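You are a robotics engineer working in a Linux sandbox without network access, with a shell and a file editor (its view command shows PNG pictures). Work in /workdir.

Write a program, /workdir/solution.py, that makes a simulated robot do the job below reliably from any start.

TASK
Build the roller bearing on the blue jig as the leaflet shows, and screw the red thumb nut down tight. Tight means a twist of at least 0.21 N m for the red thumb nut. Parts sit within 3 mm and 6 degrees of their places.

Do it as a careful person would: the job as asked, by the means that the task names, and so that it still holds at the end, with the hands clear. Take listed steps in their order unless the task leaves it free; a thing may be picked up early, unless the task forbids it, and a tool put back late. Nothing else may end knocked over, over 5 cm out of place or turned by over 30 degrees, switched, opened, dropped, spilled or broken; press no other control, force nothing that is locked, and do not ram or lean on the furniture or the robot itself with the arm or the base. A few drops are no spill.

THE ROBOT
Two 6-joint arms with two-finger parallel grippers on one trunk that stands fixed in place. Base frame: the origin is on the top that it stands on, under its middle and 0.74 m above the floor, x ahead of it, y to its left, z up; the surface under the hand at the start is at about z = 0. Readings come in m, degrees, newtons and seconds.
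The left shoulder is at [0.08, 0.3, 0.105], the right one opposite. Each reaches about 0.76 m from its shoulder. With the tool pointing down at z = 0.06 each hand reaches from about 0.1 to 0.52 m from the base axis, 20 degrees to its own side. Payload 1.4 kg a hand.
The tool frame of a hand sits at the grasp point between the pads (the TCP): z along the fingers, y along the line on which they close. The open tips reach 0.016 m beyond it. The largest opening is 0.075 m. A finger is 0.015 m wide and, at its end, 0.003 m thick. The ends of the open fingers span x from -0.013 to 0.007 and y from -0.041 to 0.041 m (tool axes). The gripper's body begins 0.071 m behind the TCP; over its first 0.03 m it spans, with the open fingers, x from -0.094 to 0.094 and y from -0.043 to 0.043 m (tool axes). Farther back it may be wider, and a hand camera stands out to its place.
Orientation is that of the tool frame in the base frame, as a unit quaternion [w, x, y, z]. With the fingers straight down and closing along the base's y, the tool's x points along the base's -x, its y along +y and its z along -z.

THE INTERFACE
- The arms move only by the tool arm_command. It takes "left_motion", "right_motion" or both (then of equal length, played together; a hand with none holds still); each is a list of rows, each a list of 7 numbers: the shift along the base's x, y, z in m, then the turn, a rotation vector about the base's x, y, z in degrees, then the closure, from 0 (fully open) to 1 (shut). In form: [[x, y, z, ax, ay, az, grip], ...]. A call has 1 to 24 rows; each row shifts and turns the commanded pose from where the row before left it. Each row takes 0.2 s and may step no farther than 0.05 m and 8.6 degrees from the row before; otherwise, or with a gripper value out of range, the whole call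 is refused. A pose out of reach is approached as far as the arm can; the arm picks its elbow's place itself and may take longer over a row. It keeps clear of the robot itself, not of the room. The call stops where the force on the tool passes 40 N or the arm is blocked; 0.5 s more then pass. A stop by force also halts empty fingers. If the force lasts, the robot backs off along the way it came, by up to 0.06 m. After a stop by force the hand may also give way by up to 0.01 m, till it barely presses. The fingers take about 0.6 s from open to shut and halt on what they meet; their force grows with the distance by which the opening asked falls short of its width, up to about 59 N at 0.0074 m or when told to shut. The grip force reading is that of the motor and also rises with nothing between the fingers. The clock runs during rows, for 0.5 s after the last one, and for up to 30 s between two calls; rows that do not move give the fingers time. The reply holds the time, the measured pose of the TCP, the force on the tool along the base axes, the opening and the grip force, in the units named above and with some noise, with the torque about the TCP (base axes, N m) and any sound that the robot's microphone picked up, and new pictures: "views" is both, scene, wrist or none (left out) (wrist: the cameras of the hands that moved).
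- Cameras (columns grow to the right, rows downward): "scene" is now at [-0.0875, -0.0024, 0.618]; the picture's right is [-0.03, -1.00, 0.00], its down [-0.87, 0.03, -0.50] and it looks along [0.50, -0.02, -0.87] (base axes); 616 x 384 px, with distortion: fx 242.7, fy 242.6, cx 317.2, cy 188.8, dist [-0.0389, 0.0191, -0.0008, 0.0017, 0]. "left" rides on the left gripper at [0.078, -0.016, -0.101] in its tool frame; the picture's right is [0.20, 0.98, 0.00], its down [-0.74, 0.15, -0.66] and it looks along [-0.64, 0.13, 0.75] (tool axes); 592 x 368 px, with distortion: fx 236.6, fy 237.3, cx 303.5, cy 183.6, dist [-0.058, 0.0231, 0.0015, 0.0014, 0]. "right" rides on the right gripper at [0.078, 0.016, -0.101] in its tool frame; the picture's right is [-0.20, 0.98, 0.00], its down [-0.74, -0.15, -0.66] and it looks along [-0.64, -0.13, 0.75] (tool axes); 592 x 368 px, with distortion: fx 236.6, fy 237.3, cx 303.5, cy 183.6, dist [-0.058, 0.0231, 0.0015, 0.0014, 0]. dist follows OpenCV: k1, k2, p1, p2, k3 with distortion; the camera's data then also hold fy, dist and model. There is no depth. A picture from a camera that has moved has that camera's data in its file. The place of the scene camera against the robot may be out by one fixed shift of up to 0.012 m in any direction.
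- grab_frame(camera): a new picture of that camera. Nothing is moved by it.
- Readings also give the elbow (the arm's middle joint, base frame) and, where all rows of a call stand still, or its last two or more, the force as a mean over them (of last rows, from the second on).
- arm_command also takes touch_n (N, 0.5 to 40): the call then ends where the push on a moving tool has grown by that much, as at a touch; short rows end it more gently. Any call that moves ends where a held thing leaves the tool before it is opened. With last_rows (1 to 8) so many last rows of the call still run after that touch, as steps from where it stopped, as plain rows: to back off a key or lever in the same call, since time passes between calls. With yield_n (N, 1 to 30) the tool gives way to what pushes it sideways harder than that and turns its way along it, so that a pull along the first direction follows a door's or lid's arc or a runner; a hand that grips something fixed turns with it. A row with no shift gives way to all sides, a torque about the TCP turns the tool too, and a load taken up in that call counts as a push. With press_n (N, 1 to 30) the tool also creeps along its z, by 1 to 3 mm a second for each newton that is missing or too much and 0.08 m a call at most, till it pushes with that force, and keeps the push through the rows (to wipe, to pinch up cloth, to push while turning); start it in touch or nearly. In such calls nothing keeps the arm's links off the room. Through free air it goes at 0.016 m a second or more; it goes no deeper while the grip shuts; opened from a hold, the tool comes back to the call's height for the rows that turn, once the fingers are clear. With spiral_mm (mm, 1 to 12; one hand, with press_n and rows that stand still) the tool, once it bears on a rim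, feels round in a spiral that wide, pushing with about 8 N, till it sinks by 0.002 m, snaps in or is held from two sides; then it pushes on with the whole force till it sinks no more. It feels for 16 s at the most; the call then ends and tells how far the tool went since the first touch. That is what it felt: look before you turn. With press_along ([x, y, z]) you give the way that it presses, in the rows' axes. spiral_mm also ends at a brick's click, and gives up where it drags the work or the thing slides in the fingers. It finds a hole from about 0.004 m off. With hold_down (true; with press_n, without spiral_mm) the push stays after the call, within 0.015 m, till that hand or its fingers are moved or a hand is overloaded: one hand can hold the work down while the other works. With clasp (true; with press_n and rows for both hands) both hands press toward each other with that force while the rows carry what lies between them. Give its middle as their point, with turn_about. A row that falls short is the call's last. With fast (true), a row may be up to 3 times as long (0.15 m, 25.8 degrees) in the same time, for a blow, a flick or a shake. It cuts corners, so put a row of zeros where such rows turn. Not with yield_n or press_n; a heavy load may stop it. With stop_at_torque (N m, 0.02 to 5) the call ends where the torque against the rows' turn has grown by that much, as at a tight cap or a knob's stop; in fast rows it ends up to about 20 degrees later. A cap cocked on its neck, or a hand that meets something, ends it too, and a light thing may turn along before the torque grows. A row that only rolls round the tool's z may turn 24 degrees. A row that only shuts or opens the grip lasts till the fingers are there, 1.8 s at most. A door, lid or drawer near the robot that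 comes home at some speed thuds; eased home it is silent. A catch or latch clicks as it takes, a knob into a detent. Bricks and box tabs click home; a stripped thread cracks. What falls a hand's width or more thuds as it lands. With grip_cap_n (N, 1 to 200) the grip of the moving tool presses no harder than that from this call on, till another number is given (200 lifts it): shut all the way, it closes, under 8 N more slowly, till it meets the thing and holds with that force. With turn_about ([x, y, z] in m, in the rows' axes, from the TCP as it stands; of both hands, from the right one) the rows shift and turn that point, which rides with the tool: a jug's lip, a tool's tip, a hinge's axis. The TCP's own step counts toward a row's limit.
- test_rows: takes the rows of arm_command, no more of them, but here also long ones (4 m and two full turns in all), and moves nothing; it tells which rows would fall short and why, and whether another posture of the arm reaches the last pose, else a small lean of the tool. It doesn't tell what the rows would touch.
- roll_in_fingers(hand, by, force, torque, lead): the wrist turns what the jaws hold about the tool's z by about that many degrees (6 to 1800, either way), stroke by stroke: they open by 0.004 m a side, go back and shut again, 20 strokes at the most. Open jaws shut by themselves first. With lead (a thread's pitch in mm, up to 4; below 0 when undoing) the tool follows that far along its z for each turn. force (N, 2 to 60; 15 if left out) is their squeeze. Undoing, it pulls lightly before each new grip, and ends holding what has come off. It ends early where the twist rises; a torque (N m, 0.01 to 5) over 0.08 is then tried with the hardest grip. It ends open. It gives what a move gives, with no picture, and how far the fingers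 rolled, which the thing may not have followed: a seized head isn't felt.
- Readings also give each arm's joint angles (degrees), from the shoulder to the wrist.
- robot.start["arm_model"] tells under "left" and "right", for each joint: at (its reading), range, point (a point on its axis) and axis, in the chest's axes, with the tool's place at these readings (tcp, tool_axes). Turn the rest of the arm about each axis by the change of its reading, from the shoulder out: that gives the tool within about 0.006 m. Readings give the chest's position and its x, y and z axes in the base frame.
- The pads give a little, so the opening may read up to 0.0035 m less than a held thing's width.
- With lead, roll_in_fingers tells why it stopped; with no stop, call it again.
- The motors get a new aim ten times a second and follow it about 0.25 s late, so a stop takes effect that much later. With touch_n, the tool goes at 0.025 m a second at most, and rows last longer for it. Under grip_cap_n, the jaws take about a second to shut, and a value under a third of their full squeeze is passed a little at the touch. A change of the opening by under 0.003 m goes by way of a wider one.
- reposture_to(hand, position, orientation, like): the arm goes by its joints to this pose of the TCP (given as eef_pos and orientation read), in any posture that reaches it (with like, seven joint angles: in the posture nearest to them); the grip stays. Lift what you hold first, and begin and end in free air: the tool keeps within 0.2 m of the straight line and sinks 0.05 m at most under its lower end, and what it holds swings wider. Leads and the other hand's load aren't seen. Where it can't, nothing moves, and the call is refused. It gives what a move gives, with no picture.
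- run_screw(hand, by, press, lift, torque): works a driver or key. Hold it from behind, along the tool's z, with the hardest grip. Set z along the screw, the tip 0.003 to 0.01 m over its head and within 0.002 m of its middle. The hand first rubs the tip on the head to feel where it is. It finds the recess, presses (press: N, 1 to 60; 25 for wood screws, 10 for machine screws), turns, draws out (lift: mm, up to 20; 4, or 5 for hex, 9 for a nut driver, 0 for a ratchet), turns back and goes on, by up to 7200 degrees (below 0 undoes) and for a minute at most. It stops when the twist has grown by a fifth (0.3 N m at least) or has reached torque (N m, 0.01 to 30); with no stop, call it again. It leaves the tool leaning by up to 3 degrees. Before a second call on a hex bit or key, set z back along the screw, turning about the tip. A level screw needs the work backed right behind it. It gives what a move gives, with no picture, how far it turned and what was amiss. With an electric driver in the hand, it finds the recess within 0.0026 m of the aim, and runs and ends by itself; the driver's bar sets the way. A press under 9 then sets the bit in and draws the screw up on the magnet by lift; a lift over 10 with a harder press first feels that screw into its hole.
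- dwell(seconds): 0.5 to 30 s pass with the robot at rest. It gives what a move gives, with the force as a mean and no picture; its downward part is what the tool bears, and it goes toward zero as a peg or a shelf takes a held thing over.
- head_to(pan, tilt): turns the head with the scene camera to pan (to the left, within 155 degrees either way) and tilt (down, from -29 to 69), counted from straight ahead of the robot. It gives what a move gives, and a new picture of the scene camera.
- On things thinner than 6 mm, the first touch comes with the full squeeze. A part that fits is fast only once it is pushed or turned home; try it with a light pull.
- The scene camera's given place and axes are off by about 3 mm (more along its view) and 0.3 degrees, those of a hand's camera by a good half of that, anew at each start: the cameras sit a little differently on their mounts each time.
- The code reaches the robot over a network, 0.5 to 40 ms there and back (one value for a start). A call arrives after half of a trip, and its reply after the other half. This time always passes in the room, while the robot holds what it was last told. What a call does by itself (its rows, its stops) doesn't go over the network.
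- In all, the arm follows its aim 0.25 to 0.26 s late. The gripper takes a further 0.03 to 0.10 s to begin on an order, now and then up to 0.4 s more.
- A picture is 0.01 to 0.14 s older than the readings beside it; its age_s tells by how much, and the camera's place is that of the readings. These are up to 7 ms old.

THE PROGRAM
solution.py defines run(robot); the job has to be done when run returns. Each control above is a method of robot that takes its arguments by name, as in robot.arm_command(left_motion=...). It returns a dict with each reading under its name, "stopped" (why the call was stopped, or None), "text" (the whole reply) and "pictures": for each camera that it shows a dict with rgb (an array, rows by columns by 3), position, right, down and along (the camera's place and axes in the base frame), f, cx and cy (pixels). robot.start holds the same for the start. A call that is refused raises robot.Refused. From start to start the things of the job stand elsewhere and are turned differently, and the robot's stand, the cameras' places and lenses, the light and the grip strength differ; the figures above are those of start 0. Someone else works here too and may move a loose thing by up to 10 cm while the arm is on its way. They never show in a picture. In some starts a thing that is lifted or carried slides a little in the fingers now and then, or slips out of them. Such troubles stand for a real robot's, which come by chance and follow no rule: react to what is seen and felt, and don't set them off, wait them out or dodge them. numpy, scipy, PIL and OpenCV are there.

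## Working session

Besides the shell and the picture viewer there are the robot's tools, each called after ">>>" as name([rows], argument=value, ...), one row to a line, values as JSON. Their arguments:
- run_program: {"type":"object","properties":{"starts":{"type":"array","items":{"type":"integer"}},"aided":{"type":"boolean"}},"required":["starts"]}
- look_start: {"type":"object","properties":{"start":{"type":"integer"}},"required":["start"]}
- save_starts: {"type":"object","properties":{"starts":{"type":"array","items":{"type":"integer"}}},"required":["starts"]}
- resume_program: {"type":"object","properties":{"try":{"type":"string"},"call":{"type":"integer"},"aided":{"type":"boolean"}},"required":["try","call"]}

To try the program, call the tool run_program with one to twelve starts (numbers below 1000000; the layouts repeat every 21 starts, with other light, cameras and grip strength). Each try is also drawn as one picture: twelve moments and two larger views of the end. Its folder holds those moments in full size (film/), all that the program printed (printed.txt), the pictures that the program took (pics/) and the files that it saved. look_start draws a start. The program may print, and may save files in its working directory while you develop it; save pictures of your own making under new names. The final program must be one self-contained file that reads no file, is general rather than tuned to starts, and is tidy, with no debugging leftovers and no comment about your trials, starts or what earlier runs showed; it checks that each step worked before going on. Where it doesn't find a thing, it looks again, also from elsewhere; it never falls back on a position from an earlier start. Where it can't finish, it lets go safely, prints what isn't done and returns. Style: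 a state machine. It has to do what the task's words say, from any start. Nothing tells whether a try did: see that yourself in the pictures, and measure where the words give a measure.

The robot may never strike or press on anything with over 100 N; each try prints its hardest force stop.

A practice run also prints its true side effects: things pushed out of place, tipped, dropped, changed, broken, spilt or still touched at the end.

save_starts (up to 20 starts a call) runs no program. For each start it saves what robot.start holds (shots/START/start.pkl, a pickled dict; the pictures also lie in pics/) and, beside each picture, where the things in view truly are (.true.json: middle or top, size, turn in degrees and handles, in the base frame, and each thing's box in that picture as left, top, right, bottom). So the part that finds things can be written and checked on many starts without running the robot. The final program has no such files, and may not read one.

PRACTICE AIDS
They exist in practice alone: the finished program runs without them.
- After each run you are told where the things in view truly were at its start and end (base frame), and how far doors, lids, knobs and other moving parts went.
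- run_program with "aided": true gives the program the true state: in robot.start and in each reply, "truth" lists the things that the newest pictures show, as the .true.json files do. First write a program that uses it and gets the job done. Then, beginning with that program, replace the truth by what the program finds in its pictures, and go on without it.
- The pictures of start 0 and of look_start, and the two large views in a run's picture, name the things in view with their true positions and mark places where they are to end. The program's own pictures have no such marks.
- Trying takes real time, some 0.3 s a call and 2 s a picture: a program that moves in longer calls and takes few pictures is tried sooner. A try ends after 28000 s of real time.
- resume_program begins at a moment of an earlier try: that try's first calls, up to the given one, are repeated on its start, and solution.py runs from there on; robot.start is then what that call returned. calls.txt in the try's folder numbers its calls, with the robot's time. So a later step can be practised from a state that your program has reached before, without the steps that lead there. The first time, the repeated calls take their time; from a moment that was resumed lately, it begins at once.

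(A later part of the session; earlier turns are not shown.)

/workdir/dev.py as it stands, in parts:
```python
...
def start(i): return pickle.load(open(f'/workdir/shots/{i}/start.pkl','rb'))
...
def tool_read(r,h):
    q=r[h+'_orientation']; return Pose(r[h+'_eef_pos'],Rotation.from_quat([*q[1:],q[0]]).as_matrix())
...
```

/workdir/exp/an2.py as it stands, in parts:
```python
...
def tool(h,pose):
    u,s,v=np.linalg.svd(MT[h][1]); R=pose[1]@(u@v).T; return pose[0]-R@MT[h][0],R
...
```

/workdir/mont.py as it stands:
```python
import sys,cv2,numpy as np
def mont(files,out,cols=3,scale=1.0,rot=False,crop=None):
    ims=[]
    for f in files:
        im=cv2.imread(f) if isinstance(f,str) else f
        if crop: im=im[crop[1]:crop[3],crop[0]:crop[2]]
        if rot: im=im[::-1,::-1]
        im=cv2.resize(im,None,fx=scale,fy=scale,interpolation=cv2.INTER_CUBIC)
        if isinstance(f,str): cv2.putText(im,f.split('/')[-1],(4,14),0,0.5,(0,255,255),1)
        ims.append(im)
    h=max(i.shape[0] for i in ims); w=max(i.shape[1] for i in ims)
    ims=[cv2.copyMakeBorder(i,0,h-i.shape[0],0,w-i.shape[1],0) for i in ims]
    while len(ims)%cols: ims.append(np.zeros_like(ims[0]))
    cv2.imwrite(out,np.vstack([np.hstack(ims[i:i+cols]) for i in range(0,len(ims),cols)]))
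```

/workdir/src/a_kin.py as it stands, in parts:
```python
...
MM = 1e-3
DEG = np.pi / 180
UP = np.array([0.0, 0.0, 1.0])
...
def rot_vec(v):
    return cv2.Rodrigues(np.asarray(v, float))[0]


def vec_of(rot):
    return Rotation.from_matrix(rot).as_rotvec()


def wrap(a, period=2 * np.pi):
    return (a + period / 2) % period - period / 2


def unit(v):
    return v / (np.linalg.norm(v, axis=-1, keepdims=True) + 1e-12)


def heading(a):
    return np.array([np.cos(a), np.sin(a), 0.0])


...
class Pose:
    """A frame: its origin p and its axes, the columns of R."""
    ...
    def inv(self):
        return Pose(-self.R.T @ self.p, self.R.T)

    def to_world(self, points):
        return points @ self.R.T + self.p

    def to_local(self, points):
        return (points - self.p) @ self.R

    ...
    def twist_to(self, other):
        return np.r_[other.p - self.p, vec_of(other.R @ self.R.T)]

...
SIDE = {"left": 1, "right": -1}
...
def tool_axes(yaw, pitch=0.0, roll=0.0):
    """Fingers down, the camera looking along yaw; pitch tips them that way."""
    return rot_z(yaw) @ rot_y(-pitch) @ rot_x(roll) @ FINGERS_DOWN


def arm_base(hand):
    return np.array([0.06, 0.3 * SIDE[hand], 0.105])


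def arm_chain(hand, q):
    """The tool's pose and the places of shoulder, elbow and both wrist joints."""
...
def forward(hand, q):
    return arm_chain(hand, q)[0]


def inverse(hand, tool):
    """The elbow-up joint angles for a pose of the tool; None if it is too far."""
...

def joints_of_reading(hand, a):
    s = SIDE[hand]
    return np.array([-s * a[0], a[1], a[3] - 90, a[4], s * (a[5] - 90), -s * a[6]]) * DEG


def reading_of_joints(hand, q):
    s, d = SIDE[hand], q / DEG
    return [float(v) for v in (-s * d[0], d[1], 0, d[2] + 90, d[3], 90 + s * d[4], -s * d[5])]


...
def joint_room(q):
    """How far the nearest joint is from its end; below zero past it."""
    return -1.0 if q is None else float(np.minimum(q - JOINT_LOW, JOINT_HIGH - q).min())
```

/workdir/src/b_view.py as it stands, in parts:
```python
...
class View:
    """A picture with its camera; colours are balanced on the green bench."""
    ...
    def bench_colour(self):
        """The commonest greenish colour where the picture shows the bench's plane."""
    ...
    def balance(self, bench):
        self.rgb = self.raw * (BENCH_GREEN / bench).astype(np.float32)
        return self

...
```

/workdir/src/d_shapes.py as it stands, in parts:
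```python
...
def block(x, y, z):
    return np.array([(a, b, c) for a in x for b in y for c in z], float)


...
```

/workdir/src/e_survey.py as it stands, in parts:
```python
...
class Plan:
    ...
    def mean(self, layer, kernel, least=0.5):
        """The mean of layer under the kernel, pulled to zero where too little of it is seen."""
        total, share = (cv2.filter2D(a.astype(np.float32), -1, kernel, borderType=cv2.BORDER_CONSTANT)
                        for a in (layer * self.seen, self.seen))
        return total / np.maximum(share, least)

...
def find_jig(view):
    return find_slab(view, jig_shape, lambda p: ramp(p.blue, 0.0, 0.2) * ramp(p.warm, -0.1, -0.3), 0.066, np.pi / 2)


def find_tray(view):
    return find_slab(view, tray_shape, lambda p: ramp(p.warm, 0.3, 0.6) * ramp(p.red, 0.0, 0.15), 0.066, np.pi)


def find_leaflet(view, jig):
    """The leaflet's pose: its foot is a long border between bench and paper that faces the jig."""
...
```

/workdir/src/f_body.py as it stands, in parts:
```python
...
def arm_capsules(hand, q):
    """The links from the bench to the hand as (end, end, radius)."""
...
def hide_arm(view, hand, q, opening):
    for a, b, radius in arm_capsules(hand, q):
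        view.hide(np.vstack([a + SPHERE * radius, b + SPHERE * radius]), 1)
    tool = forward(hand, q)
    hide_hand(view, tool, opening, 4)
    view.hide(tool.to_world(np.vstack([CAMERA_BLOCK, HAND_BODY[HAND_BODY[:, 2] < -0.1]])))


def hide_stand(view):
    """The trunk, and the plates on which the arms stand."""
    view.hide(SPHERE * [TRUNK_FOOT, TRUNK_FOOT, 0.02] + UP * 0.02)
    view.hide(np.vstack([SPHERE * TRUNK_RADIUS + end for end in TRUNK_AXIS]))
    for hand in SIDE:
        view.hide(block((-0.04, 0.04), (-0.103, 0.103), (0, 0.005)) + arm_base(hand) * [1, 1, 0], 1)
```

View /workdir/v/a.png

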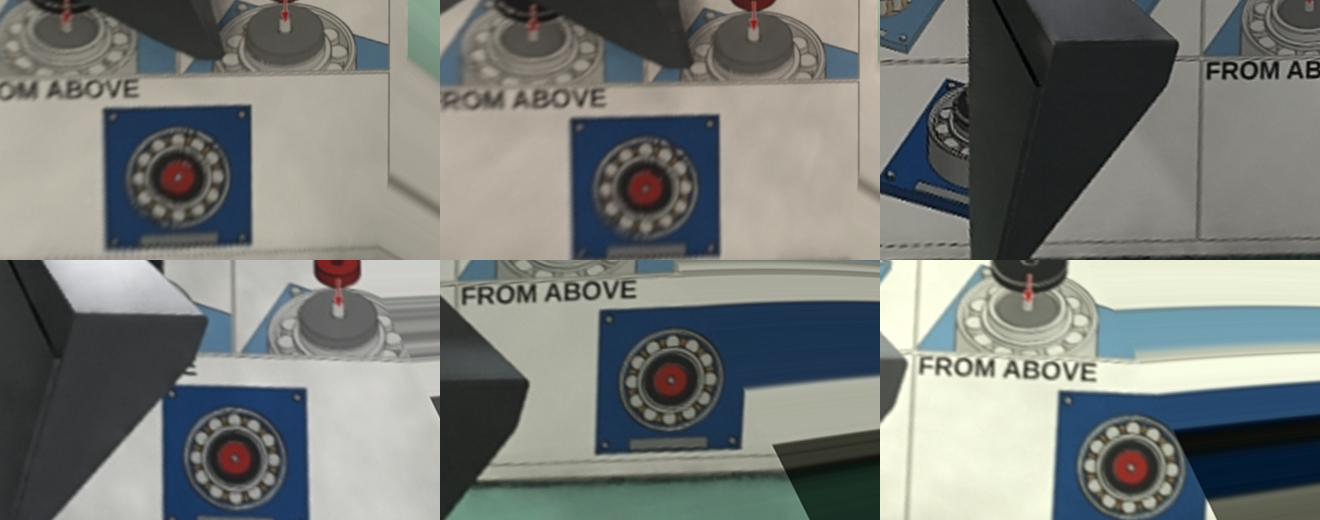

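```bash
cd /workdir && python3 - <<'E'
from dev import *
log=pickle.load(open('runs/006_start0/log.pkl','rb'))
h,c,r=log[3]
for k,v in r.items():
    if k not in('pictures',): print(k,':',v)
print({k:(v if k!='rgb' else 0) for k,v in r['pictures']['left'].items()})
for i in (0,1,2,3,8):
    s=start(i); print({k:s[k] for k in s if 'chest' in k}, [ (joints_of_reading(h,s[h+'_joint angles'])-inverse(h,tool_read(s,h)))/DEG for h in SIDE])
E
cat exp/an3.py; cat runs/006_start0/calls.txt | head -8
```

```text
stopped : None
text : time_s: 4.5
left_eef_pos: [0.3231, 0.2908, 0.0619]
left_orientation: [0.007, 0.332, 0.943, -0.003]
left_ft_force: [0.2, 0.2, 1.1]
left_mean force: [-0.01, 0.17, 0.55]
left_ft_torque: [-0.01, -0.01, 0.01]
left_gripper_width: 0.075
left_finger_force: 0.1
left_joint angles: [6.8, 7.1, 0.0, 111.3, 60.8, 89.5, -32.0]
left_elbow: [0.1106, 0.295, 0.3691]
right_eef_pos: [0.3986, -0.2937, 0.121]
right_orientation: [-0.009, 0.005, 1.0, 0.005]
right_ft_force: [0.0, 0.4, 0.8]
right_mean force: [-0.2, -0.17, 0.08]
right_ft_torque: [-0.02, -0.03, -0.03]
right_gripper_width: 0.0748
right_finger_force: 0.0
right_joint angles: [0.6, 25.9, 0.0, 73.8, 81.3, 89.3, 1.1]
right_elbow: [0.1931, -0.2978, 0.3438]
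left joints allow a turn about the tool's z of: [80.0, -160.0]
chest position: [0.0001, -0.0002, 0.1052]
chest axes: [[1.0, 0.0, 0.0], [0.0, 1.0, 0.0], [0.0, 0.0, 1.0]]
head pan, tilt: [-1.9, 60.1]
time_s : 4.5
left_eef_pos : [0.3231, 0.2908, 0.0619]
left_orientation : [0.007, 0.332, 0.943, -0.003]
left_ft_force : [0.2, 0.2, 1.1]
left_mean force : [-0.01, 0.17, 0.55]
left_ft_torque : [-0.01, -0.01, 0.01]
left_gripper_width : 0.075
left_finger_force : 0.1
left_joint angles : [6.8, 7.1, 0.0, 111.3, 60.8, 89.5, -32.0]
left_elbow : [0.1106, 0.295, 0.3691]
right_eef_pos : [0.3986, -0.2937, 0.121]
right_orientation : [-0.009, 0.005, 1.0, 0.005]
right_ft_force : [0.0, 0.4, 0.8]
right_mean force : [-0.2, -0.17, 0.08]
right_ft_torque : [-0.02, -0.03, -0.03]
right_gripper_width : 0.0748
right_finger_force : 0.0
right_joint angles : [0.6, 25.9, 0.0, 73.8, 81.3, 89.3, 1.1]
right_elbow : [0.1931, -0.2978, 0.3438]
left joints allow a turn about the tool's z of : [80.0, -160.0]
chest position : [0.0001, -0.0002, 0.1052]
chest axes : [[1.0, 0.0, 0.0], [0.0, 1.0, 0.0], [0.0, 0.0, 1.0]]
head pan, tilt : [-1.9, 60.1]
{'position': array([0.2517, 0.3273, 0.1611]), 'right': array([ 0.4557,  0.8902, -0.0041]), 'down': array([ 0.6639, -0.3367,  0.6677]), 'along': array([ 0.593 , -0.3069, -0.7444]), 'f': 236.6, 'cx': 303.5, 'cy': 183.6, 'fy': 237.3, 'dist': array([-0.058 ,  0.0231,  0.0015,  0.0014,  0.    ]), 'model': 'radial', 'age_s': 0.022, 'rgb': 0}
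{'chest position': [0.0001, -0.0002, 0.1052], 'chest axes': [[1.0, 0.0, 0.0], [0.0, 1.0, 0.0], [0.0, 0.0, 1.0]]} [array([ 0.0241,  0.0384, -0.1065,  0.1177, -0.0207,  0.0655]), array([-0.0776,  0.0229,  0.0152,  0.0394,  0.0116, -0.0453])]
{'chest position': [-0.0, -0.0, 0.105], 'chest axes': [[1.0, 0.0, 0.0], [0.0, 1.0, 0.0], [0.0, 0.0, 1.0]]} [array([ 0.0173, -0.0147,  0.1501, -0.1287, -0.0023,  0.0416]), array([-0.0695, -0.0065,  0.0489, -0.0647, -0.0008,  0.093 ])]
{'chest position': [0.0001, -0.0, 0.105], 'chest axes': [[1.0, 0.0, 0.0], [0.0, 1.0, 0.0], [0.0, 0.0, 1.0]]} [array([-0.0774, -0.0732,  0.0762, -0.0641,  0.024 , -0.0527]), array([ 0.0891, -0.013 ,  0.0195, -0.0211, -0.0417,  0.1428])]
{'chest position': [-0.0001, 0.0001, 0.1051], 'chest axes': [[1.0, 0.0, 0.0], [0.0, 1.0, 0.0], [0.0, 0.0, 1.0]]} [array([-0.034 ,  0.0701, -0.1129,  0.0118,  0.0214, -0.0783]), array([-0.0191, -0.074 ,  0.0738, -0.0754, -0.0256,  0.0279])]
{'chest position': [-0.0, -0.0, 0.105], 'chest axes': [[1.0, 0.0, 0.0], [0.0, 1.0, 0.0], [0.0, 0.0, 1.0]]} [array([ 0.0164, -0.0354,  0.1017, -0.0131, -0.0913,  0.0424]), array([ 0.0651, -0.0308,  0.0409, -0.1294, -0.03  ,  0.0442])]
import sys; sys.path.insert(0,'/workdir/exp')
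from an1 import *
src=open('/workdir/exp/an2.py').read()
exec(src[src.index('G=np'):src.index('D=[]')]); exec(src[src.index('MT='):src.index('out=[]')])
D=pickle.load(open('/workdir/exp/D.pkl','rb'))
def grav(h,q):
    t,R,P,A=fk(h,q,True)
    coms=[(P[1]+P[2])/2,(P[2]+P[3])/2,(P[3]+P[4])/2,P[4]+R@[0,0,0.02],P[4]+R@[0.015,0,0.08]]; m=[1.4,1.0,0.45,0.4,0.8]
    tau=np.zeros(6)
    for j in range(1,6):
        for k in range(j-1,5): tau[j]+=A[j]@np.cross(coms[k]-P[j],[0,0,-9.81*m[k]])
    return tau
E=[]
for h,pic,pose,ids,uv,r,cmd in D:
    q=ik(h,*tool(h,pose)); lag=np.degrees(q-ik(h,*cmd))/[0.4,1.1,1.1,0.9,0.8,1]
    E.append((h,pic,q,ids,uv,np.clip(lag,-1,1),grav(h,q)))
def fit(use):
    def un(x): return x[:5],{'left':x[5:41],'right':x[41:77]}
    def cam(h,a,q,lag,g):
        qq=q+np.radians(a[:6]+use[0]*a[6:12]*g+use[1]*a[12:18]*lag+use[2]*a[24:30]*np.tanh(g/0.05))
        t,R=fk(h,qq); u,s,v=np.linalg.svd(MT[h][1])
        return t+R@(MT[h][0]+a[18:21]/1e3),R@Rot.from_rotvec(np.radians(a[21:24])).as_matrix()@u@v
    def f(x):
        t,A=un(x); g=grid(t[0],t[1],t[2],t[3],t[4]); o=[]
        for h,pic,q,ids,uv,lag,gr in E: o.append((proj(pic,cam(h,A[h],q,lag,gr),g[ids])-uv).ravel())
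        w=np.r_[[.05]*18,[.2]*3,[1]*3,[.05]*12]
        return np.concatenate(o+[A['left']*w,A['right']*w])
    x0=np.r_[0.252,-0.147,0.026,0.042,0.012,np.zeros(72)]
    s=least_squares(f,x0,x_scale='jac'); t,A=un(s.x)
    k=0; rr={'left':[],'right':[]}
    for e in E: n=len(e[3])*2; rr[e[0]].append(s.fun[k:k+n]); k+=n
    print(use,t,{h:np.sqrt(np.mean(np.concatenate(v)**2)).round(3) for h,v in rr.items()})
    for h in A: print(h,A[h][:30].reshape(5,6).round(2))
print(np.array([e[6] for e in E])[::6].round(2))
for use in ((0,0,0),(1,0,0),(0,1,0),(1,1,0),(1,0,1),(1,1,1)): fit(use)
1 0.8 s reposture_to
2 1.6 s arm_command
3 3.1 s arm_command
4 4.5 s arm_command
5 5.4 s arm_command
6 7.0 s arm_command
7 8.3 s arm_command
8 9.3 s arm_command
```

```bash
cd /workdir && python3 - <<'E'
s=open('src/a_kin.py').read()
a=s.index('def joints_of_reading'); b=s.index('def reading_of_joints')
s=s[:a]+'''def joint_twists(hand, q, point):
    """How each joint (a column) shifts a point that rides on the tool, and turns the tool."""
    tool, (shoulder, elbow, wrist, swivel) = arm_chain(hand, q)
    across = heading(q[0] + np.pi / 2)
    axes = np.array([UP, across, across, across, np.cross(unit(swivel - wrist), across), tool.R[:, 2]])
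    places = np.array([arm_base(hand), shoulder, elbow, wrist, swivel, swivel])
    return np.vstack([np.cross(axes, point - places).T, axes.T])


def weight_torques(hand, q, load=0.0):
    """Roughly what the links' weight and a load in the fingers put on each joint, in N m."""
    tool, (shoulder, elbow, wrist, swivel) = arm_chain(hand, q)
    lumps = np.array([(shoulder + elbow) / 2, (elbow + wrist) / 2, (wrist + swivel) / 2,
                      swivel + tool.R @ [0.01, 0, 0.06], tool.p])
    carried = np.triu(np.ones((6, 5)), -1)
    carried[5, 3] = 1
    weights = carried * [1.4, 1.0, 0.45, 1.2, load] * 9.81
    twists = joint_twists(hand, q, np.zeros(3))
    return -(weights * (twists[2][:, None] + np.cross(twists[3:].T[:, None], lumps)[..., 2])).sum(1)


def joints_of_reply(hand, reply):
    """The joint angles that agree best with all of an arm's rounded readings."""
    a, s, turn = reply[hand + "_joint angles"], SIDE[hand], reply[hand + "_orientation"]
    q = np.array([-s * a[0], a[1], a[3] - 90, a[4], s * (a[5] - 90), -s * a[6]]) * DEG
    told = Pose(reply[hand + "_eef_pos"], Rotation.from_quat([*turn[1:], turn[0]]).as_matrix())
    tool, (_, elbow, _, _) = arm_chain(hand, q)
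    slope = np.vstack([joint_twists(hand, q, tool.p), joint_twists(hand, q, elbow)[:3] * [1, 1, 0, 0, 0, 0], np.eye(6)])
    miss = np.r_[tool.twist_to(told), reply[hand + "_elbow"] - elbow, np.zeros(6)]
    weight = 1 / np.repeat([0.1 * MM, 0.05 * DEG, 0.1 * MM, 0.035 * DEG, 0.035 * DEG], 3)
    return q + np.linalg.lstsq(slope * weight[:, None], miss * weight, rcond=None)[0]


'''+s[b:]
open('src/a_kin.py','w').write(s)
E
python3 - <<'E'
from dev import *
log=pickle.load(open('runs/005_start0/log.pkl','rb'))
M={'left':[],'right':[]}
for h,c,r in log:
    if r.get('pictures') and h in r['pictures']:
        q=joints_of_reply(h,r); M[h].append(forward(h,q).inv()@View(r['pictures'][h]).told)
for h in M:
    T=np.array([M[h][0].twist_to(m) for m in M[h]]); print(h,len(T),T[:,:3].std(0)*1e3,T[:,3:].std(0)/DEG, M[h][0].p)
print(weight_torques('left',q),weight_torques('left',q,0.5))
t=time.time(); [joints_of_reply(h,r) for _ in range(100)]; print(time.time()-t)
print(r.keys())
E
grep -n "arm_model" -r exp/*.py | head -3; python3 -c "
import pickle;s=pickle.load(open('/workdir/shots/0/start.pkl','rb'));print(s['arm_model']['left'])"
```

```text
left 26 [0.4541 0.4913 0.27  ] [0.0541 0.0682 0.0754] [ 0.0767 -0.0159 -0.0998]
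right 26 [0.3745 0.4309 0.2713] [0.1027 0.0966 0.0492] [ 0.0774  0.0163 -0.1007]
[-0.      9.9135  5.8031  0.5195  0.0029  0.0095] [-0.     11.9897  7.2658  0.7535  0.0332  0.0269]
0.14133143424987793
dict_keys(['stopped', 'text', 'time_s', 'left_eef_pos', 'left_orientation', 'left_ft_force', 'left_mean force', 'left_ft_torque', 'left_gripper_width', 'left_finger_force', 'left_joint angles', 'left_elbow', 'right_eef_pos', 'right_orientation', 'right_ft_force', 'right_mean force', 'right_ft_torque', 'right_gripper_width', 'right_finger_force', 'right_joint angles', 'right_elbow', "left joints allow a turn about the tool's z of", 'chest position', 'chest axes', 'head pan, tilt', 'pictures'])
{'at': [0.61, 25.04, 0.0, 76.86, 78.59, 89.4, 0.91], 'range': [[-148.0, 173.0], [-88.0, 118.0], [0.0, 0.0], [2.0, 175.0], [-88.0, 88.0], [2.0, 178.0], [-118.0, 118.0]], 'point': [[0.06, 0.3, -0.0409], [0.08, 0.2998, 0.0], [0.08, 0.2998, 0.0], [0.1917, 0.2986, 0.2392], [0.4438, 0.2959, 0.2474], [0.4827, 0.2955, 0.1731], [0.4429, 0.2955, 0.1381]], 'axis': [[0.0, 0.0, -1.0], [0.0107, 0.9999, 0.0], [0.0, 0.0, 0.0], [0.0107, 0.9999, 0.0], [0.0107, 0.9999, 0.0], [0.9999, -0.0107, -0.0086], [0.0087, 0.0105, 0.9999]], 'slides': [False, False, False, False, False, False, False], 'tcp': [0.3977, 0.2939, 0.0075], 'tool_axes': [[-1.0, -0.0052, 0.0088], [-0.0052, 0.9999, -0.0104], [-0.0087, -0.0105, -0.9999]]}
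```

```bash
cd /workdir && python3 - <<'E'
from dev import *
log=pickle.load(open('runs/005_start0/log.pkl','rb'))+pickle.load(open('runs/006_start0/log.pkl','rb'))
for h in SIDE:
    A=[];B=[];Rs=[];E=[]
    for hh,c,r in log:
        if r.get('pictures') and h in r['pictures']:
            q=joints_of_reply(h,r); T=forward(h,q); C=View(r['pictures'][h]).told
            A.append(np.c_[T.R,np.eye(3)]); B.append(C.p-T.p); Rs.append((T.R,C.R)); E.append(T.p-r[h+'_eef_pos'])
    A=np.vstack(A);B=np.concatenate(B); x=np.linalg.lstsq(A,B,rcond=None)[0]; print(h,x*1e3,(A@x-B).std()*1e3,np.std(E,0)*1e3,np.mean(E,0)*1e3)
    M0=Rs[0][0].T@Rs[0][1]
    f=lambda x:np.concatenate([vec_of(rot_vec(x[:3])@a@rot_vec(x[3:])@M0@b.T) for a,b in Rs])
    s=least_squares(f,np.zeros(6)); print(s.x/DEG,s.fun.std()/DEG,f(np.zeros(6)).std()/DEG)
for h in SIDE:
  print(np.array([ (forward(h,joints_of_reply(h,start(i))).inv()@View(start(i)['pictures'][h]).told).p*1e3 for i in range(8)]))
E
```

```text
left [  77.6019  -16.0579 -101.4105    0.108    -0.851    -1.0699] 0.3046396584960148 [0.2249 0.2274 0.3136] [ 0.0809  0.0093 -0.087 ]
[ 0.0038 -0.0303 -0.0259  0.0481 -0.0697 -0.0459] 0.0792792501331219 0.09249142819773117
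right [  77.396    16.3219 -101.6488   -0.0182   -0.4276   -0.6215] 0.31234908872519257 [0.2066 0.2155 0.319 ] [-0.0207  0.0013  0.0196]
[ 0.0177  0.0347 -0.0352 -0.1198 -0.0547  0.025 ] 0.08314550352252746 0.11560955710268198
[[  77.999   -16.5171 -100.7618]
 [  78.0474  -16.8516 -100.5189]
 [  76.4693  -15.5285 -100.359 ]
 [  77.0411  -16.7234 -100.3665]
 [  78.6071  -16.636  -100.0246]
 [  77.8602  -16.8959 -100.6576]
 [  76.6319  -16.4639 -100.1324]
 [  77.3723  -16.084  -100.3152]]
[[  77.0319   15.5865 -100.6187]
 [  77.7107   15.5893 -101.0853]
 [  76.7524   15.4445 -100.6339]
 [  77.4984   16.1266 -100.9283]
 [  77.5137   16.3118 -100.831 ]
 [  77.6998   15.1122 -100.902 ]
 [  77.4928   16.1177 -100.8973]
 [  77.7768   16.9293 -100.9502]]
```

```bash
cd /workdir && python3 - <<'E'
from dev import *
import re
s=open('src/a_kin.py').read()
log=pickle.load(open('runs/005_start0/log.pkl','rb'))
def est(hand,reply):
    a, s, turn = reply[hand + "_joint angles"], SIDE[hand], reply[hand + "_orientation"]
    q = np.array([-s * a[0], a[1], a[3] - 90, a[4], s * (a[5] - 90), -s * a[6]]) * DEG
    told = Pose(reply[hand + "_eef_pos"], Rotation.from_quat([*turn[1:], turn[0]]).as_matrix())
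    tool=forward(hand,q)
    slope = np.vstack([joint_twists(hand, q, tool.p), np.eye(6)])
    miss = np.r_[tool.twist_to(told), np.zeros(6)]
    weight = 1 / np.repeat([0.1 * MM, 0.05 * DEG, 0.035 * DEG, 0.035 * DEG], 3)
    return q + np.linalg.lstsq(slope * weight[:, None], miss * weight, rcond=None)[0]
for hh in SIDE:
  n=0;M=[]
  for h,c,r in log:
    if h==hh and r.get('pictures'):
        q=est(h,r); e=np.array(r[h+'_elbow'])-arm_base(h); rr=np.hypot(*e[:2])*np.sign(e[:2]@heading(q[0])[:2])
        q1=wrap(np.arctan2(e[1],e[0])-q[0],np.pi); q2=np.arctan2(rr-0.02,e[2]); 
        lag=(q-inverse(h,Pose(*c)))/DEG
        M.append(forward(h,q).inv()@View(r['pictures'][h]).told)
        if n<14: print(h,(q/DEG).round(1),'dq1 %.2f dq2 %.2f len %.1f'%(q1/DEG,(q2-q[1])/DEG,1e3*np.hypot(rr-0.02,e[2])),'lag',lag[:2].round(2),'tau',weight_torques(h,q)[1].round(1)); n+=1
  T=np.array([M[0].twist_to(m) for m in M]); print(len(T),T[:,:3].std(0)*1e3,T[:,3:].std(0)/DEG, M[0].p)
E
python3 exp/an3.py 2>&1 | tail -22
```

```text
left [-56.5  18.8 -11.2  68.7  -7.2  20.6] dq1 0.33 dq2 -0.19 len 264.4 lag [ 0.02 -1.  ] tau 8.4
left [-67.   38.3 -35.   79.3  15.8 -64. ] dq1 0.90 dq2 -0.51 len 263.6 lag [ 0.32 -1.46] tau 10.8
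left [-60.9  35.  -26.   68.7  -4.9 -21. ] dq1 -0.62 dq2 -0.44 len 264.9 lag [-0.34  1.91] tau 10.5
left [-56.3  26.8 -12.5  67.8  -6.3  58.3] dq1 -0.02 dq2 0.16 len 267.8 lag [-0.48  1.61] tau 9.4
left [-52.3  27.1 -20.3  68.8 -12.   47.6] dq1 1.14 dq2 -0.19 len 262.7 lag [-0.26 -0.29] tau 9.6
left [-54.6  23.4 -11.7  62.6 -12.1  54.3] dq1 0.30 dq2 0.17 len 262.0 lag [0.29 1.6 ] tau 9.2
left [-67.   27.5 -12.9  74.9  10.   15.3] dq1 -0.01 dq2 -0.04 len 264.5 lag [ 0.32 -0.88] tau 9.2
left [-66.8  15.6  -3.7  64.5   5.4 -15. ] dq1 -0.21 dq2 0.44 len 265.7 lag [0.44 1.25] tau 7.9
left [-60.6  16.9  -9.8  67.3  -7.7  56.2] dq1 1.17 dq2 0.14 len 262.9 lag [-0.46 -1.22] tau 8.2
left [-65.5  25.5 -15.7  75.1   3.6 -67.7] dq1 -0.18 dq2 -0.11 len 268.5 lag [ 0.54 -1.16] tau 9.2
left [-68.6  21.8 -13.7  70.9  11.1 -19.4] dq1 0.91 dq2 0.02 len 265.9 lag [0.42 1.43] tau 8.7
left [-62.2  37.4 -42.2  72.8  -2.    4. ] dq1 0.10 dq2 -0.10 len 264.2 lag [-0.31 -0.88] tau 10.9
left [-62.2  22.9 -16.5  67.   -0.6 -24.7] dq1 -1.10 dq2 -0.07 len 265.5 lag [-0.05  1.28] tau 9.0
left [-57.   33.5 -24.5  74.  -11.6 -58.8] dq1 -0.19 dq2 0.45 len 264.5 lag [-0.4 -1. ] tau 10.2
26 [0.2364 0.457  0.1598] [0.023  0.0187 0.031 ] [ 0.0769 -0.0159 -0.1   ]
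right [ 41.2  -8.8  18.9  67.1 -15.3  74.9] dq1 3.03 dq2 -0.46 len 263.7 lag [-0.43  0.91] tau 4.3
right [41.3 -8.7 14.2 73.7  4.  29.3] dq1 2.99 dq2 -0.52 len 263.7 lag [-0.3  -0.68] tau 4.2
right [44.3  2.4 14.7 65.9  6.9 20.9] dq1 1.69 dq2 0.24 len 262.6 lag [-0.36 -0.66] tau 5.8
right [ 58.9   2.8  13.3  72.1 -22.1  59.6] dq1 -0.35 dq2 -0.55 len 264.3 lag [-0.33 -0.99] tau 5.7
right [42.7 11.   8.6 75.4 -7.  71.1] dq1 -0.49 dq2 0.09 len 260.9 lag [ 0.2 -1.1] tau 6.8
right [ 51.2  -0.7  12.3  69.9  -3.1 -56.7] dq1 10.30 dq2 0.36 len 264.1 lag [-0.34  0.94] tau 5.4
right [ 22.6  -0.2   8.4  81.3  22.2 -90.7] dq1 3.47 dq2 0.32 len 265.3 lag [-0.04 -0.67] tau 5.3
right [ 31.1   0.9  17.4  67.3  18.6 -45.1] dq1 5.11 dq2 -0.25 len 264.9 lag [-0.53 -0.75] tau 5.5
right [ 46.5  11.1   7.6  69.   25.6 -62.2] dq1 0.13 dq2 -0.02 len 268.0 lag [-0.27 -0.94] tau 7.0
right [ 38.7 -16.5  31.7  55.5  -4.1  40.4] dq1 -0.85 dq2 0.34 len 265.1 lag [0.09 0.69] tau 3.4
right [ 56.9  -3.8  23.8  63.2 -20.4  55.1] dq1 -0.13 dq2 0.21 len 262.5 lag [-0.15 -0.9 ] tau 4.8
right [48.7  3.6 11.8 54.8 -5.6 -9. ] dq1 6.00 dq2 0.30 len 263.6 lag [ 0.36 -0.84] tau 6.3
right [ 49.7  11.3  11.2  71.9  -8.1 -42.6] dq1 -0.49 dq2 0.03 len 265.0 lag [-0.47 -0.88] tau 6.7
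right [ 50.2   1.1  14.3  79.1 -21.3  75.9] dq1 -0.20 dq2 -0.52 len 263.2 lag [-0.41  0.8 ] tau 5.3
26 [0.1555 0.257  0.1202] [0.0185 0.0251 0.0261] [ 0.0775  0.0158 -0.1012]
(1, 0, 1) [ 0.2488 -0.1501 -0.0068  0.0423  0.0127] {'left': np.float64(0.856), 'right': np.float64(0.419)}
left [[-0.5  -0.3  -0.81 -0.86 -0.01  2.09]
 [ 0.    0.04  0.34 -0.36  1.39 -4.22]
 [-0.   -0.   -0.   -0.    0.   -0.  ]
 [ 3.39  0.45 -0.86  0.02 -0.41 -0.07]
 [-0.   -0.3  -0.81  0.08 -0.01  0.34]]
right [[-0.31 -0.18 -0.24  0.08  0.32  1.52]
 [ 0.    0.    0.11  0.03  1.98 -0.31]
 [-0.    0.    0.    0.    0.   -0.  ]
 [ 2.49  0.37 -1.4   0.28 -0.33  0.  ]
 [ 0.   -0.18 -0.24  0.13 -0.19  0.31]]
(1, 1, 1) [ 0.2489 -0.1521 -0.0131  0.0418  0.0154] {'left': np.float64(0.401), 'right': np.float64(0.234)}
left [[-0.74  0.14 -0.29 -1.24  0.05  2.17]
 [ 0.    0.03  0.07 -0.02  0.26 -2.9 ]
 [ 0.21  0.05  0.01  0.05  0.12  0.15]
 [ 0.99  0.48 -4.61 -0.1  -0.32 -0.05]
 [-0.    0.14 -0.29  0.07 -0.03  0.23]]
right [[-0.63 -0.73 -0.41  0.01  0.32  1.52]
 [ 0.    0.14  0.25 -0.15  0.22  0.09]
 [ 0.22  0.07  0.06  0.07  0.1   0.15]
 [ 0.32 -0.17 -2.28  0.19 -0.13  0.02]
 [ 0.   -0.73 -0.41  0.13  0.04  0.06]]
```

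```bash
cd /workdir && python3 - <<'E'
s=open('src/a_kin.py').read()
a=s.index('    tool, (_, elbow, _, _) = arm_chain(hand, q)\n    slope'); b=s.index('    return q + np.linalg.lstsq')
s=s[:a]+'''    tool = forward(hand, q)
    slope = np.vstack([joint_twists(hand, q, tool.p), np.eye(6)])
    miss = np.r_[tool.twist_to(told), np.zeros(6)]
    weight = 1 / np.repeat([0.1 * MM, 0.05 * DEG, 0.035 * DEG, 0.035 * DEG], 3)
'''+s[b:]
open('src/a_kin.py','w').write(s)
from dev import *
log=pickle.load(open('runs/005_start0/log.pkl','rb'))+pickle.load(open('runs/006_start0/log.pkl','rb'))
for h in SIDE:
    A=[];B=[];Rs=[];E=[]
    for hh,c,r in log:
        if r.get('pictures') and h in r['pictures']:
            q=joints_of_reply(h,r); T=forward(h,q); C=View(r['pictures'][h]).told
            A.append(np.c_[T.R,np.eye(3)]); B.append(C.p-T.p); Rs.append((T.R,C.R)); E.append(T.p-r[h+'_eef_pos'])
    A=np.vstack(A);B=np.concatenate(B); x=np.linalg.lstsq(A,B,rcond=None)[0]; print(h,x*1e3,(A@x-B).std()*1e3,np.std(E,0)*1e3,np.mean(E,0)*1e3)
    M0=Rs[0][0].T@Rs[0][1]
    f=lambda x:np.concatenate([vec_of(rot_vec(x[:3])@a@rot_vec(x[3:])@M0@b.T) for a,b in Rs])
    s=least_squares(f,np.zeros(6)); print(s.x/DEG,s.fun.std()/DEG,f(np.zeros(6)).std()/DEG)
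for h in SIDE:
  Ms=[forward(h,joints_of_reply(h,start(i))).inv()@View(start(i)['pictures'][h]).told for i in range(21)]
  T=np.array([Ms[0].twist_to(m) for m in Ms]); print(np.mean([m.p for m in Ms],0)*1e3,T[:,:3].std(0)*1e3,T[:,3:].std(0)/DEG, vec_of(rot_vec(T[:,3:].mean(0))@Ms[0].R)/DEG)
E
```

```text
left [  77.6546  -16.1266 -101.0334    0.2361   -0.7878   -0.7423] 0.11224672358733431 [0.0487 0.046  0.0504] [ 0.0046  0.0048 -0.0174]
[-0.0071 -0.0043 -0.0624  0.029  -0.006  -0.0694] 0.027637028848044635 0.03747637742253031
right [  77.5763   16.0978 -101.088    -0.1215   -0.3047   -0.0169] 0.13277717446623413 [0.0402 0.0376 0.0428] [ 0.0018  0.0063 -0.0118]
[-0.0102  0.0059 -0.047  -0.016  -0.0103 -0.0143] 0.022047375981755213 0.027777043419082856
[  77.5638  -16.1377 -100.3109] [0.5312 0.5991 0.1616] [0.0417 0.0525 0.0573] [-34.3468 -27.9334  74.7123]
[  77.6106   16.0373 -101.0006] [0.2818 0.2218 0.1063] [0.0386 0.0498 0.0595] [-29.4958 -36.2282  96.8341]
```

```bash
cd /workdir && cat > src/g_space.py <<'E'


# --------------------------------------------------------------------------
# Free space and ways through it
# --------------------------------------------------------------------------

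CLUTTER_TOP = 0.04


def hand_points(opening):
    """Points all over the hand, in the tool's frame."""
    z = np.array([16.5, 11, 6, 0, -6, -12, -20, -30, -41, -52, -62]) * MM
    x0, x1, thick = (np.interp(-z, -FINGER_SECTIONS[:, 0], FINGER_SECTIONS[:, k]) for k in (1, 2, 3))
    fingers = [np.c_[x0 + (x1 - x0) * along, s * (opening / 2 + thick * across), z]
               for along in (0, 0.33, 0.67, 1) for across in (0, 1) for s in (1, -1)]
    body = block(np.linspace(-0.094, 0.012, 5), np.linspace(-0.066, 0.066, 5), (-0.066, -0.12))
    camera = block((0.04, 0.07, 0.096), (-0.04, 0, 0.04), (-0.08, -0.135))
    return np.vstack(fingers + [body, camera])


def capsule_gap(points, a, b, radius):
    t = np.clip(((points - a) * (b - a)).sum(-1) / ((b - a) ** 2).sum(-1), 0, 1)
    return np.linalg.norm(points - a - t[..., None] * (b - a), axis=-1) - radius


class Space:
    """What an arm must not touch; each obstacle gives the points' distances from it."""

    def __init__(self, floor=0.0):
        self.obstacles = [lambda p: p[..., 2] - floor]
        self.add_capsule(*TRUNK_AXIS, TRUNK_RADIUS)
        self.add_column(np.zeros(3), TRUNK_FOOT, 0.05)

    def add_capsule(self, a, b, radius):
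        self.obstacles.append(lambda p: capsule_gap(p, a, b, radius))

    def add_column(self, place, radius, top):
        self.obstacles.append(lambda p: np.maximum(np.hypot(p[..., 0] - place[0], p[..., 1] - place[1]) - radius,
                                                   p[..., 2] - top))

    def add_slab(self, pose, half, top):
        self.obstacles.append(lambda p: np.maximum((np.abs(pose.to_local(p)[..., :2]) - half).max(-1), p[..., 2] - top))

    def add_leaflet(self, pose, margin):
        top = LEAFLET_SLANT * np.cos(LEAFLET_LEAN)
        normals = np.array([(-np.cos(LEAFLET_LEAN), 0, np.sin(LEAFLET_LEAN)), (1, 0, 0), (0, 1, 0), (0, -1, 0), (0, 0, 1)])
        sides = np.array([0, LEAFLET_DEPTH, LEAFLET_HALF, LEAFLET_HALF, top]) + margin
        self.obstacles.append(lambda p: (pose.to_local(p) @ normals.T - sides).max(-1))

    def add_arm(self, hand, q):
        tool = forward(hand, q)
        for capsule in arm_capsules(hand, q):
            self.add_capsule(*capsule)
        self.add_capsule(*tool.to_world(np.array([(-0.05, 0, -0.1), (0.05, 0, -0.1)])), 0.075)
        self.add_capsule(*tool.to_world(np.array([(-0.01, 0, -0.06), (0.0, 0, -0.01)])), 0.05)

    def gap(self, points):
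        return np.min([obstacle(points) for obstacle in self.obstacles], axis=0)

    def room(self, hand, postures, points):
        """The least gap between the obstacles and an arm with these points on its tool."""
        tools, links = zip(*((forward(hand, q), arm_capsules(hand, q)) for q in postures))
        cloud = np.array([tool.to_world(points) for tool in tools])
        a, b, radius = (np.array([[capsule[k] for capsule in arm] for arm in links]) for k in range(3))
        beads = a[:, 2:, None] + (b - a)[:, 2:, None] * np.linspace(0, 1, 4)[:, None]
        own = [capsule_gap(cloud, a[:, k, None], b[:, k, None], radius[0, k]).min() for k in (0, 1)]
        return min(self.gap(cloud).min(), (self.gap(beads) - radius[:, 2:, None]).min(), *own)


def between(a, b, step):
    """Postures from a (left out) to b, no joint turning by more than step at a time."""
    count = max(1, int(np.ceil(np.abs((b - a) / step).max())))
    return [a + (b - a) * k / count for k in range(1, count + 1)]


JOINT_COST = np.array([1.0, 1.0, 0.8, 0.5, 0.5, 0.25])


def find_way(space, hand, start, goal, points, margin=0.012):
    """Postures that lead from start to goal by straight joint moves; None if there are none."""
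    margin = min(margin, space.room(hand, [start, goal], points) - 2 * MM)

    def free(a, b):
        postures = between(a, b, 3 * DEG / JOINT_COST)
        return all(space.room(hand, part, points) >= margin for part in (postures[::-4], postures))

    def length(way):
        return sum(np.linalg.norm((b - a) * JOINT_COST) for a, b in zip([start] + way, way))

    def drawn_in(swing, roll):
        for reach, height, pitch in ((0.3, 0.16, 10), (0.36, 0.2, 30), (0.24, 0.15, 0), (0.3, 0.25, 30), (0.4, 0.38, 70)):
            q = inverse(hand, Pose(arm_base(hand) * [1, 1, 0] + heading(swing) * reach + UP * height,
                                   tool_axes(swing, pitch * DEG)))
            if joint_room(q) > 0:
                yield np.r_[q[:5], roll]

    if free(start, goal):
        return [goal]
    middle = (start + goal) / 2
    ways = [[middle - np.array([0, 1, 0, 0, 0, 0]) * lift * DEG, goal] for lift in (5, 10, 20)]
    ways += [[via, goal] for q in (start, middle, goal) for via in drawn_in(q[0], q[5])]
    ways += [[a, b, goal] for a, b in zip(drawn_in(start[0], start[5]), drawn_in(goal[0], goal[5]))]
    ways += [[a, b, goal] for a, b in zip(drawn_in(start[0], 0.0), drawn_in(goal[0], 0.0))]
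    return next((way for way in sorted(ways, key=length) if all(map(free, [start] + way, way))), None)
E
cat > src/h_arm.py <<'E'


# --------------------------------------------------------------------------
# Moving an arm
# --------------------------------------------------------------------------

FULL_OPENING = 0.075
PLAY = np.array([0.21, 0.06, 0.05, 0.06, 0.11, 0.15]) * DEG
DRAG = np.array([0.4, 1.2, 1.05, 0.9, 0.8, 1.0]) * DEG


class Setback(Exception):
    """Something did not go as planned; the job takes stock and goes on."""


class Arm:
    """One arm in terms of its motors' angles.

    Friction holds each joint short of its aim by about drag, so the aim is set
    that far ahead; side tells on which side of its play each joint rests.
    """

    def __init__(self, robot, hand):
        self.robot, self.hand = robot, hand
        self.reply = robot.start
        self.q = joints_of_reply(hand, self.reply)
        self.aim, self.side = None, np.zeros(6)
        self.lead = {1: DRAG.copy(), -1: -DRAG}
        self.grip = 0.0

    @property
    def opening(self):
        return self.reply[self.hand + "_gripper_width"]

    def note(self, reply, passed=()):
        """Take in a reply, after a move through the postures passed."""
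        self.reply = reply
        for q in list(passed) + [joints_of_reply(self.hand, reply)]:
            step = q - self.q
            self.side = np.clip(self.side + np.where(np.abs(step) > 0.1 * DEG, step, 0) / PLAY, -1, 1)
            self.q = q

    def fix_aim(self):
        """Make the aim known again, after a call that ended at a place of its own choice."""
        tool = forward(self.hand, self.q)
        x, y, z, w = Rotation.from_matrix(tool.R).as_quat()
        self.aim = self.q
        self.note(self.robot.reposture_to(hand=self.hand, position=tool.p.tolist(), orientation=[w, x, y, z],
                                          like=reading_of_joints(self.hand, self.q)))

    def send(self, aims, grips=None, passed=(), look=False, **options):
        """Play a row for each aim; tells why the call ended early, if it did."""
        poses = [forward(self.hand, q) for q in [self.aim] + aims]
        grips = grips or [self.grip] * len(aims)
        rows = [[*(a.twist_to(b) / np.repeat([1, DEG], 3)).tolist(), float(grip)] for a, b, grip in zip(poses, poses[1:], grips)]
        self.aim, self.grip = aims[-1], grips[-1]
        for first in range(0, len(rows), 24):
            if look and first + 24 >= len(rows):
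                options["views"] = "wrist"
            reply = self.robot.arm_command(**{self.hand + "_motion": rows[first:first + 24]}, **options)
            stop = reply["stopped"] or next((key for key in reply if "out of reach" in key), None)
            if stop:
                self.aim = None
                break
        self.note(reply, () if stop else passed)
        return stop

    def rows_to(self, a, b, pace):
        """Aims from a to b, each within the limits of a row."""
        count = 1
        while True:
            aims = [a + (b - a) * k / count for k in range(count + 1)]
            poses = [forward(self.hand, q) for q in aims]
            steps = np.array([p.twist_to(n) for p, n in zip(poses, poses[1:])])
            excess = max(np.linalg.norm(steps[:, :3], axis=1).max() / pace, np.linalg.norm(steps[:, 3:], axis=1).max() / (8.4 * DEG))
            if excess <= 1:
                return aims[1:]
            count = max(count + 1, int(count * excess))

    def follow(self, way, pace=0.045, grip=None, rest=0, look=False, **options):
        """Go by straight joint moves through the postures of way, pace (m) a row."""
        if self.aim is None:
            self.fix_aim()
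        aims, q, lead = [self.aim], self.q, self.aim - self.q
        for goal in way:
            moves = np.abs(goal - q) > 0.08 * DEG
            lead = np.where(moves, np.where(goal > q, self.lead[1], self.lead[-1]), lead)
            if np.abs(q + lead - aims[-1]).max() > 0.2 * DEG:
                aims += self.rows_to(aims[-1], q + lead, 0.045)
            last = goal - q
            aims += self.rows_to(aims[-1], goal + lead, pace)
            q = goal
        aims = aims[1:] + aims[-1:] * rest
        stop = self.send(aims, None if grip is None else [grip] * len(aims), way[:-1], look, **options)
        if stop is None:
            for sign in (1, -1):
                lag = np.clip(self.aim - self.q, -2.2 * DRAG, 2.2 * DRAG)
                self.lead[sign] += 0.7 * (last * sign > 0.6 * DEG) * (lag - self.lead[sign])
        return stop
E
cat > exp/e3.py <<'E'
import pickle,time
np.set_printoptions(precision=3,suppress=True,linewidth=200)
def run(robot):
    log=[]
    arms={h:Arm(robot,h) for h in SIDE}
    def scene(r):
        v=View(r['pictures']['scene']); v.balance(v.bench_colour()); hide_stand(v)
        for h in SIDE: hide_arm(v,h,joints_of_reply(h,r),0.075)
        return v
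    v=scene(robot.start); jig=find_jig(v); tray=find_tray(v); lf=find_leaflet(v,jig)
    def space(h,m=0.0):
        s=Space(CLUTTER_TOP); s.add_leaflet(lf,0.02+m); s.add_column(jig.p,0.03,0.085); o=arms['left' if h=='right' else 'right']; s.add_arm(o.hand,o.q); return s
    P=hand_points(0.075)
    def go(h,q,**kw):
        a=arms[h]; way=find_way(space(h),h,a.q,q,P)
        if way is None: print('no way'); return False
        st=a.follow(way,**kw)
        if st: print('STOP',st)
        return True
    def park(h):
        s=SIDE[h]*100*DEG; return inverse(h,Pose(arm_base(h)*[1,1,0]+heading(s)*0.28+UP*0.15,tool_axes(s,10*DEG)))
    for h in SIDE: go(h,park(h))
    for pan in (0,45,-45):
        r=robot.head_to(pan=pan,tilt=62); log.append(('scene',None,None,None,r))
    v=scene(log[0][-1]); jig=find_jig(v); lf=find_leaflet(v,jig); print(jig.p,lf.to_local(jig.p))
    rng=np.random.default_rng(1)
    for h in SIDE:
        a=arms[h]; n=0; sp=space(h)
        for k in range(3000):
            tg=(jig.p,tray.p,(jig.p+tray.p)/2)[n%3]; b=tg-arm_base(h); az=np.arctan2(b[1],b[0])
            R=tool_axes(az+rng.uniform(-100,100)*DEG)
            R=rot_vec(heading(az+np.pi/2)*-rng.uniform(-10,30)*DEG+heading(az)*rng.uniform(-15,15)*DEG)@R
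            cam=np.array([0.078,-0.016*SIDE[h],-0.101]); al=np.array([-0.64,0.13*SIDE[h],0.75])
            p=tg+rng.normal(0,0.025,3)*[1,1,0]-R@(cam+al*rng.uniform(0.2,0.33))
            q=inverse(h,Pose(p,R))
            if joint_room(q)<4*DEG or sp.room(h,[q],P)<0.025: continue
            if not go(h,q,look=True,rest=1): continue
            log.append((h,a.q,a.aim,a.side,a.reply)); print(h,(q/DEG).round(0),((a.q-q)/DEG).round(2),((a.aim-a.q)/DEG).round(2),a.side); n+=1
            if n==14: break
        for f in (0,-0.7,0.7):
            a.send([a.q+f*DRAG*a.side]*2,look=True); log.append((h,a.q,a.aim,a.side,a.reply)); print('centre',f,(a.q/DEG).round(2))
        go(h,park(h))
    pickle.dump(log,open('log.pkl','wb'))
E
cat src/*.py exp/e3.py > solution.py; python3 -c "
exec(open('solution.py').read())
s=100*DEG;h='left';q=inverse(h,Pose(arm_base(h)*[1,1,0]+heading(s)*0.28+UP*0.15,tool_axes(s,10*DEG)));print(q/DEG)
sp=Space(0.04);t=time.time();print(find_way(sp,h,inverse(h,Pose([0.4,0.3,0.11],tool_axes(0,0.1))),q,hand_points(0.075)),time.time()-t,sp.room(h,[q],hand_points(0.075)))"
```

```text
[100.      2.313   5.644  72.043   0.     -0.   ]
[array([ 1.745,  0.04 ,  0.099,  1.257,  0.   , -0.   ])] 0.02227497100830078 0.09238998175541342
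```

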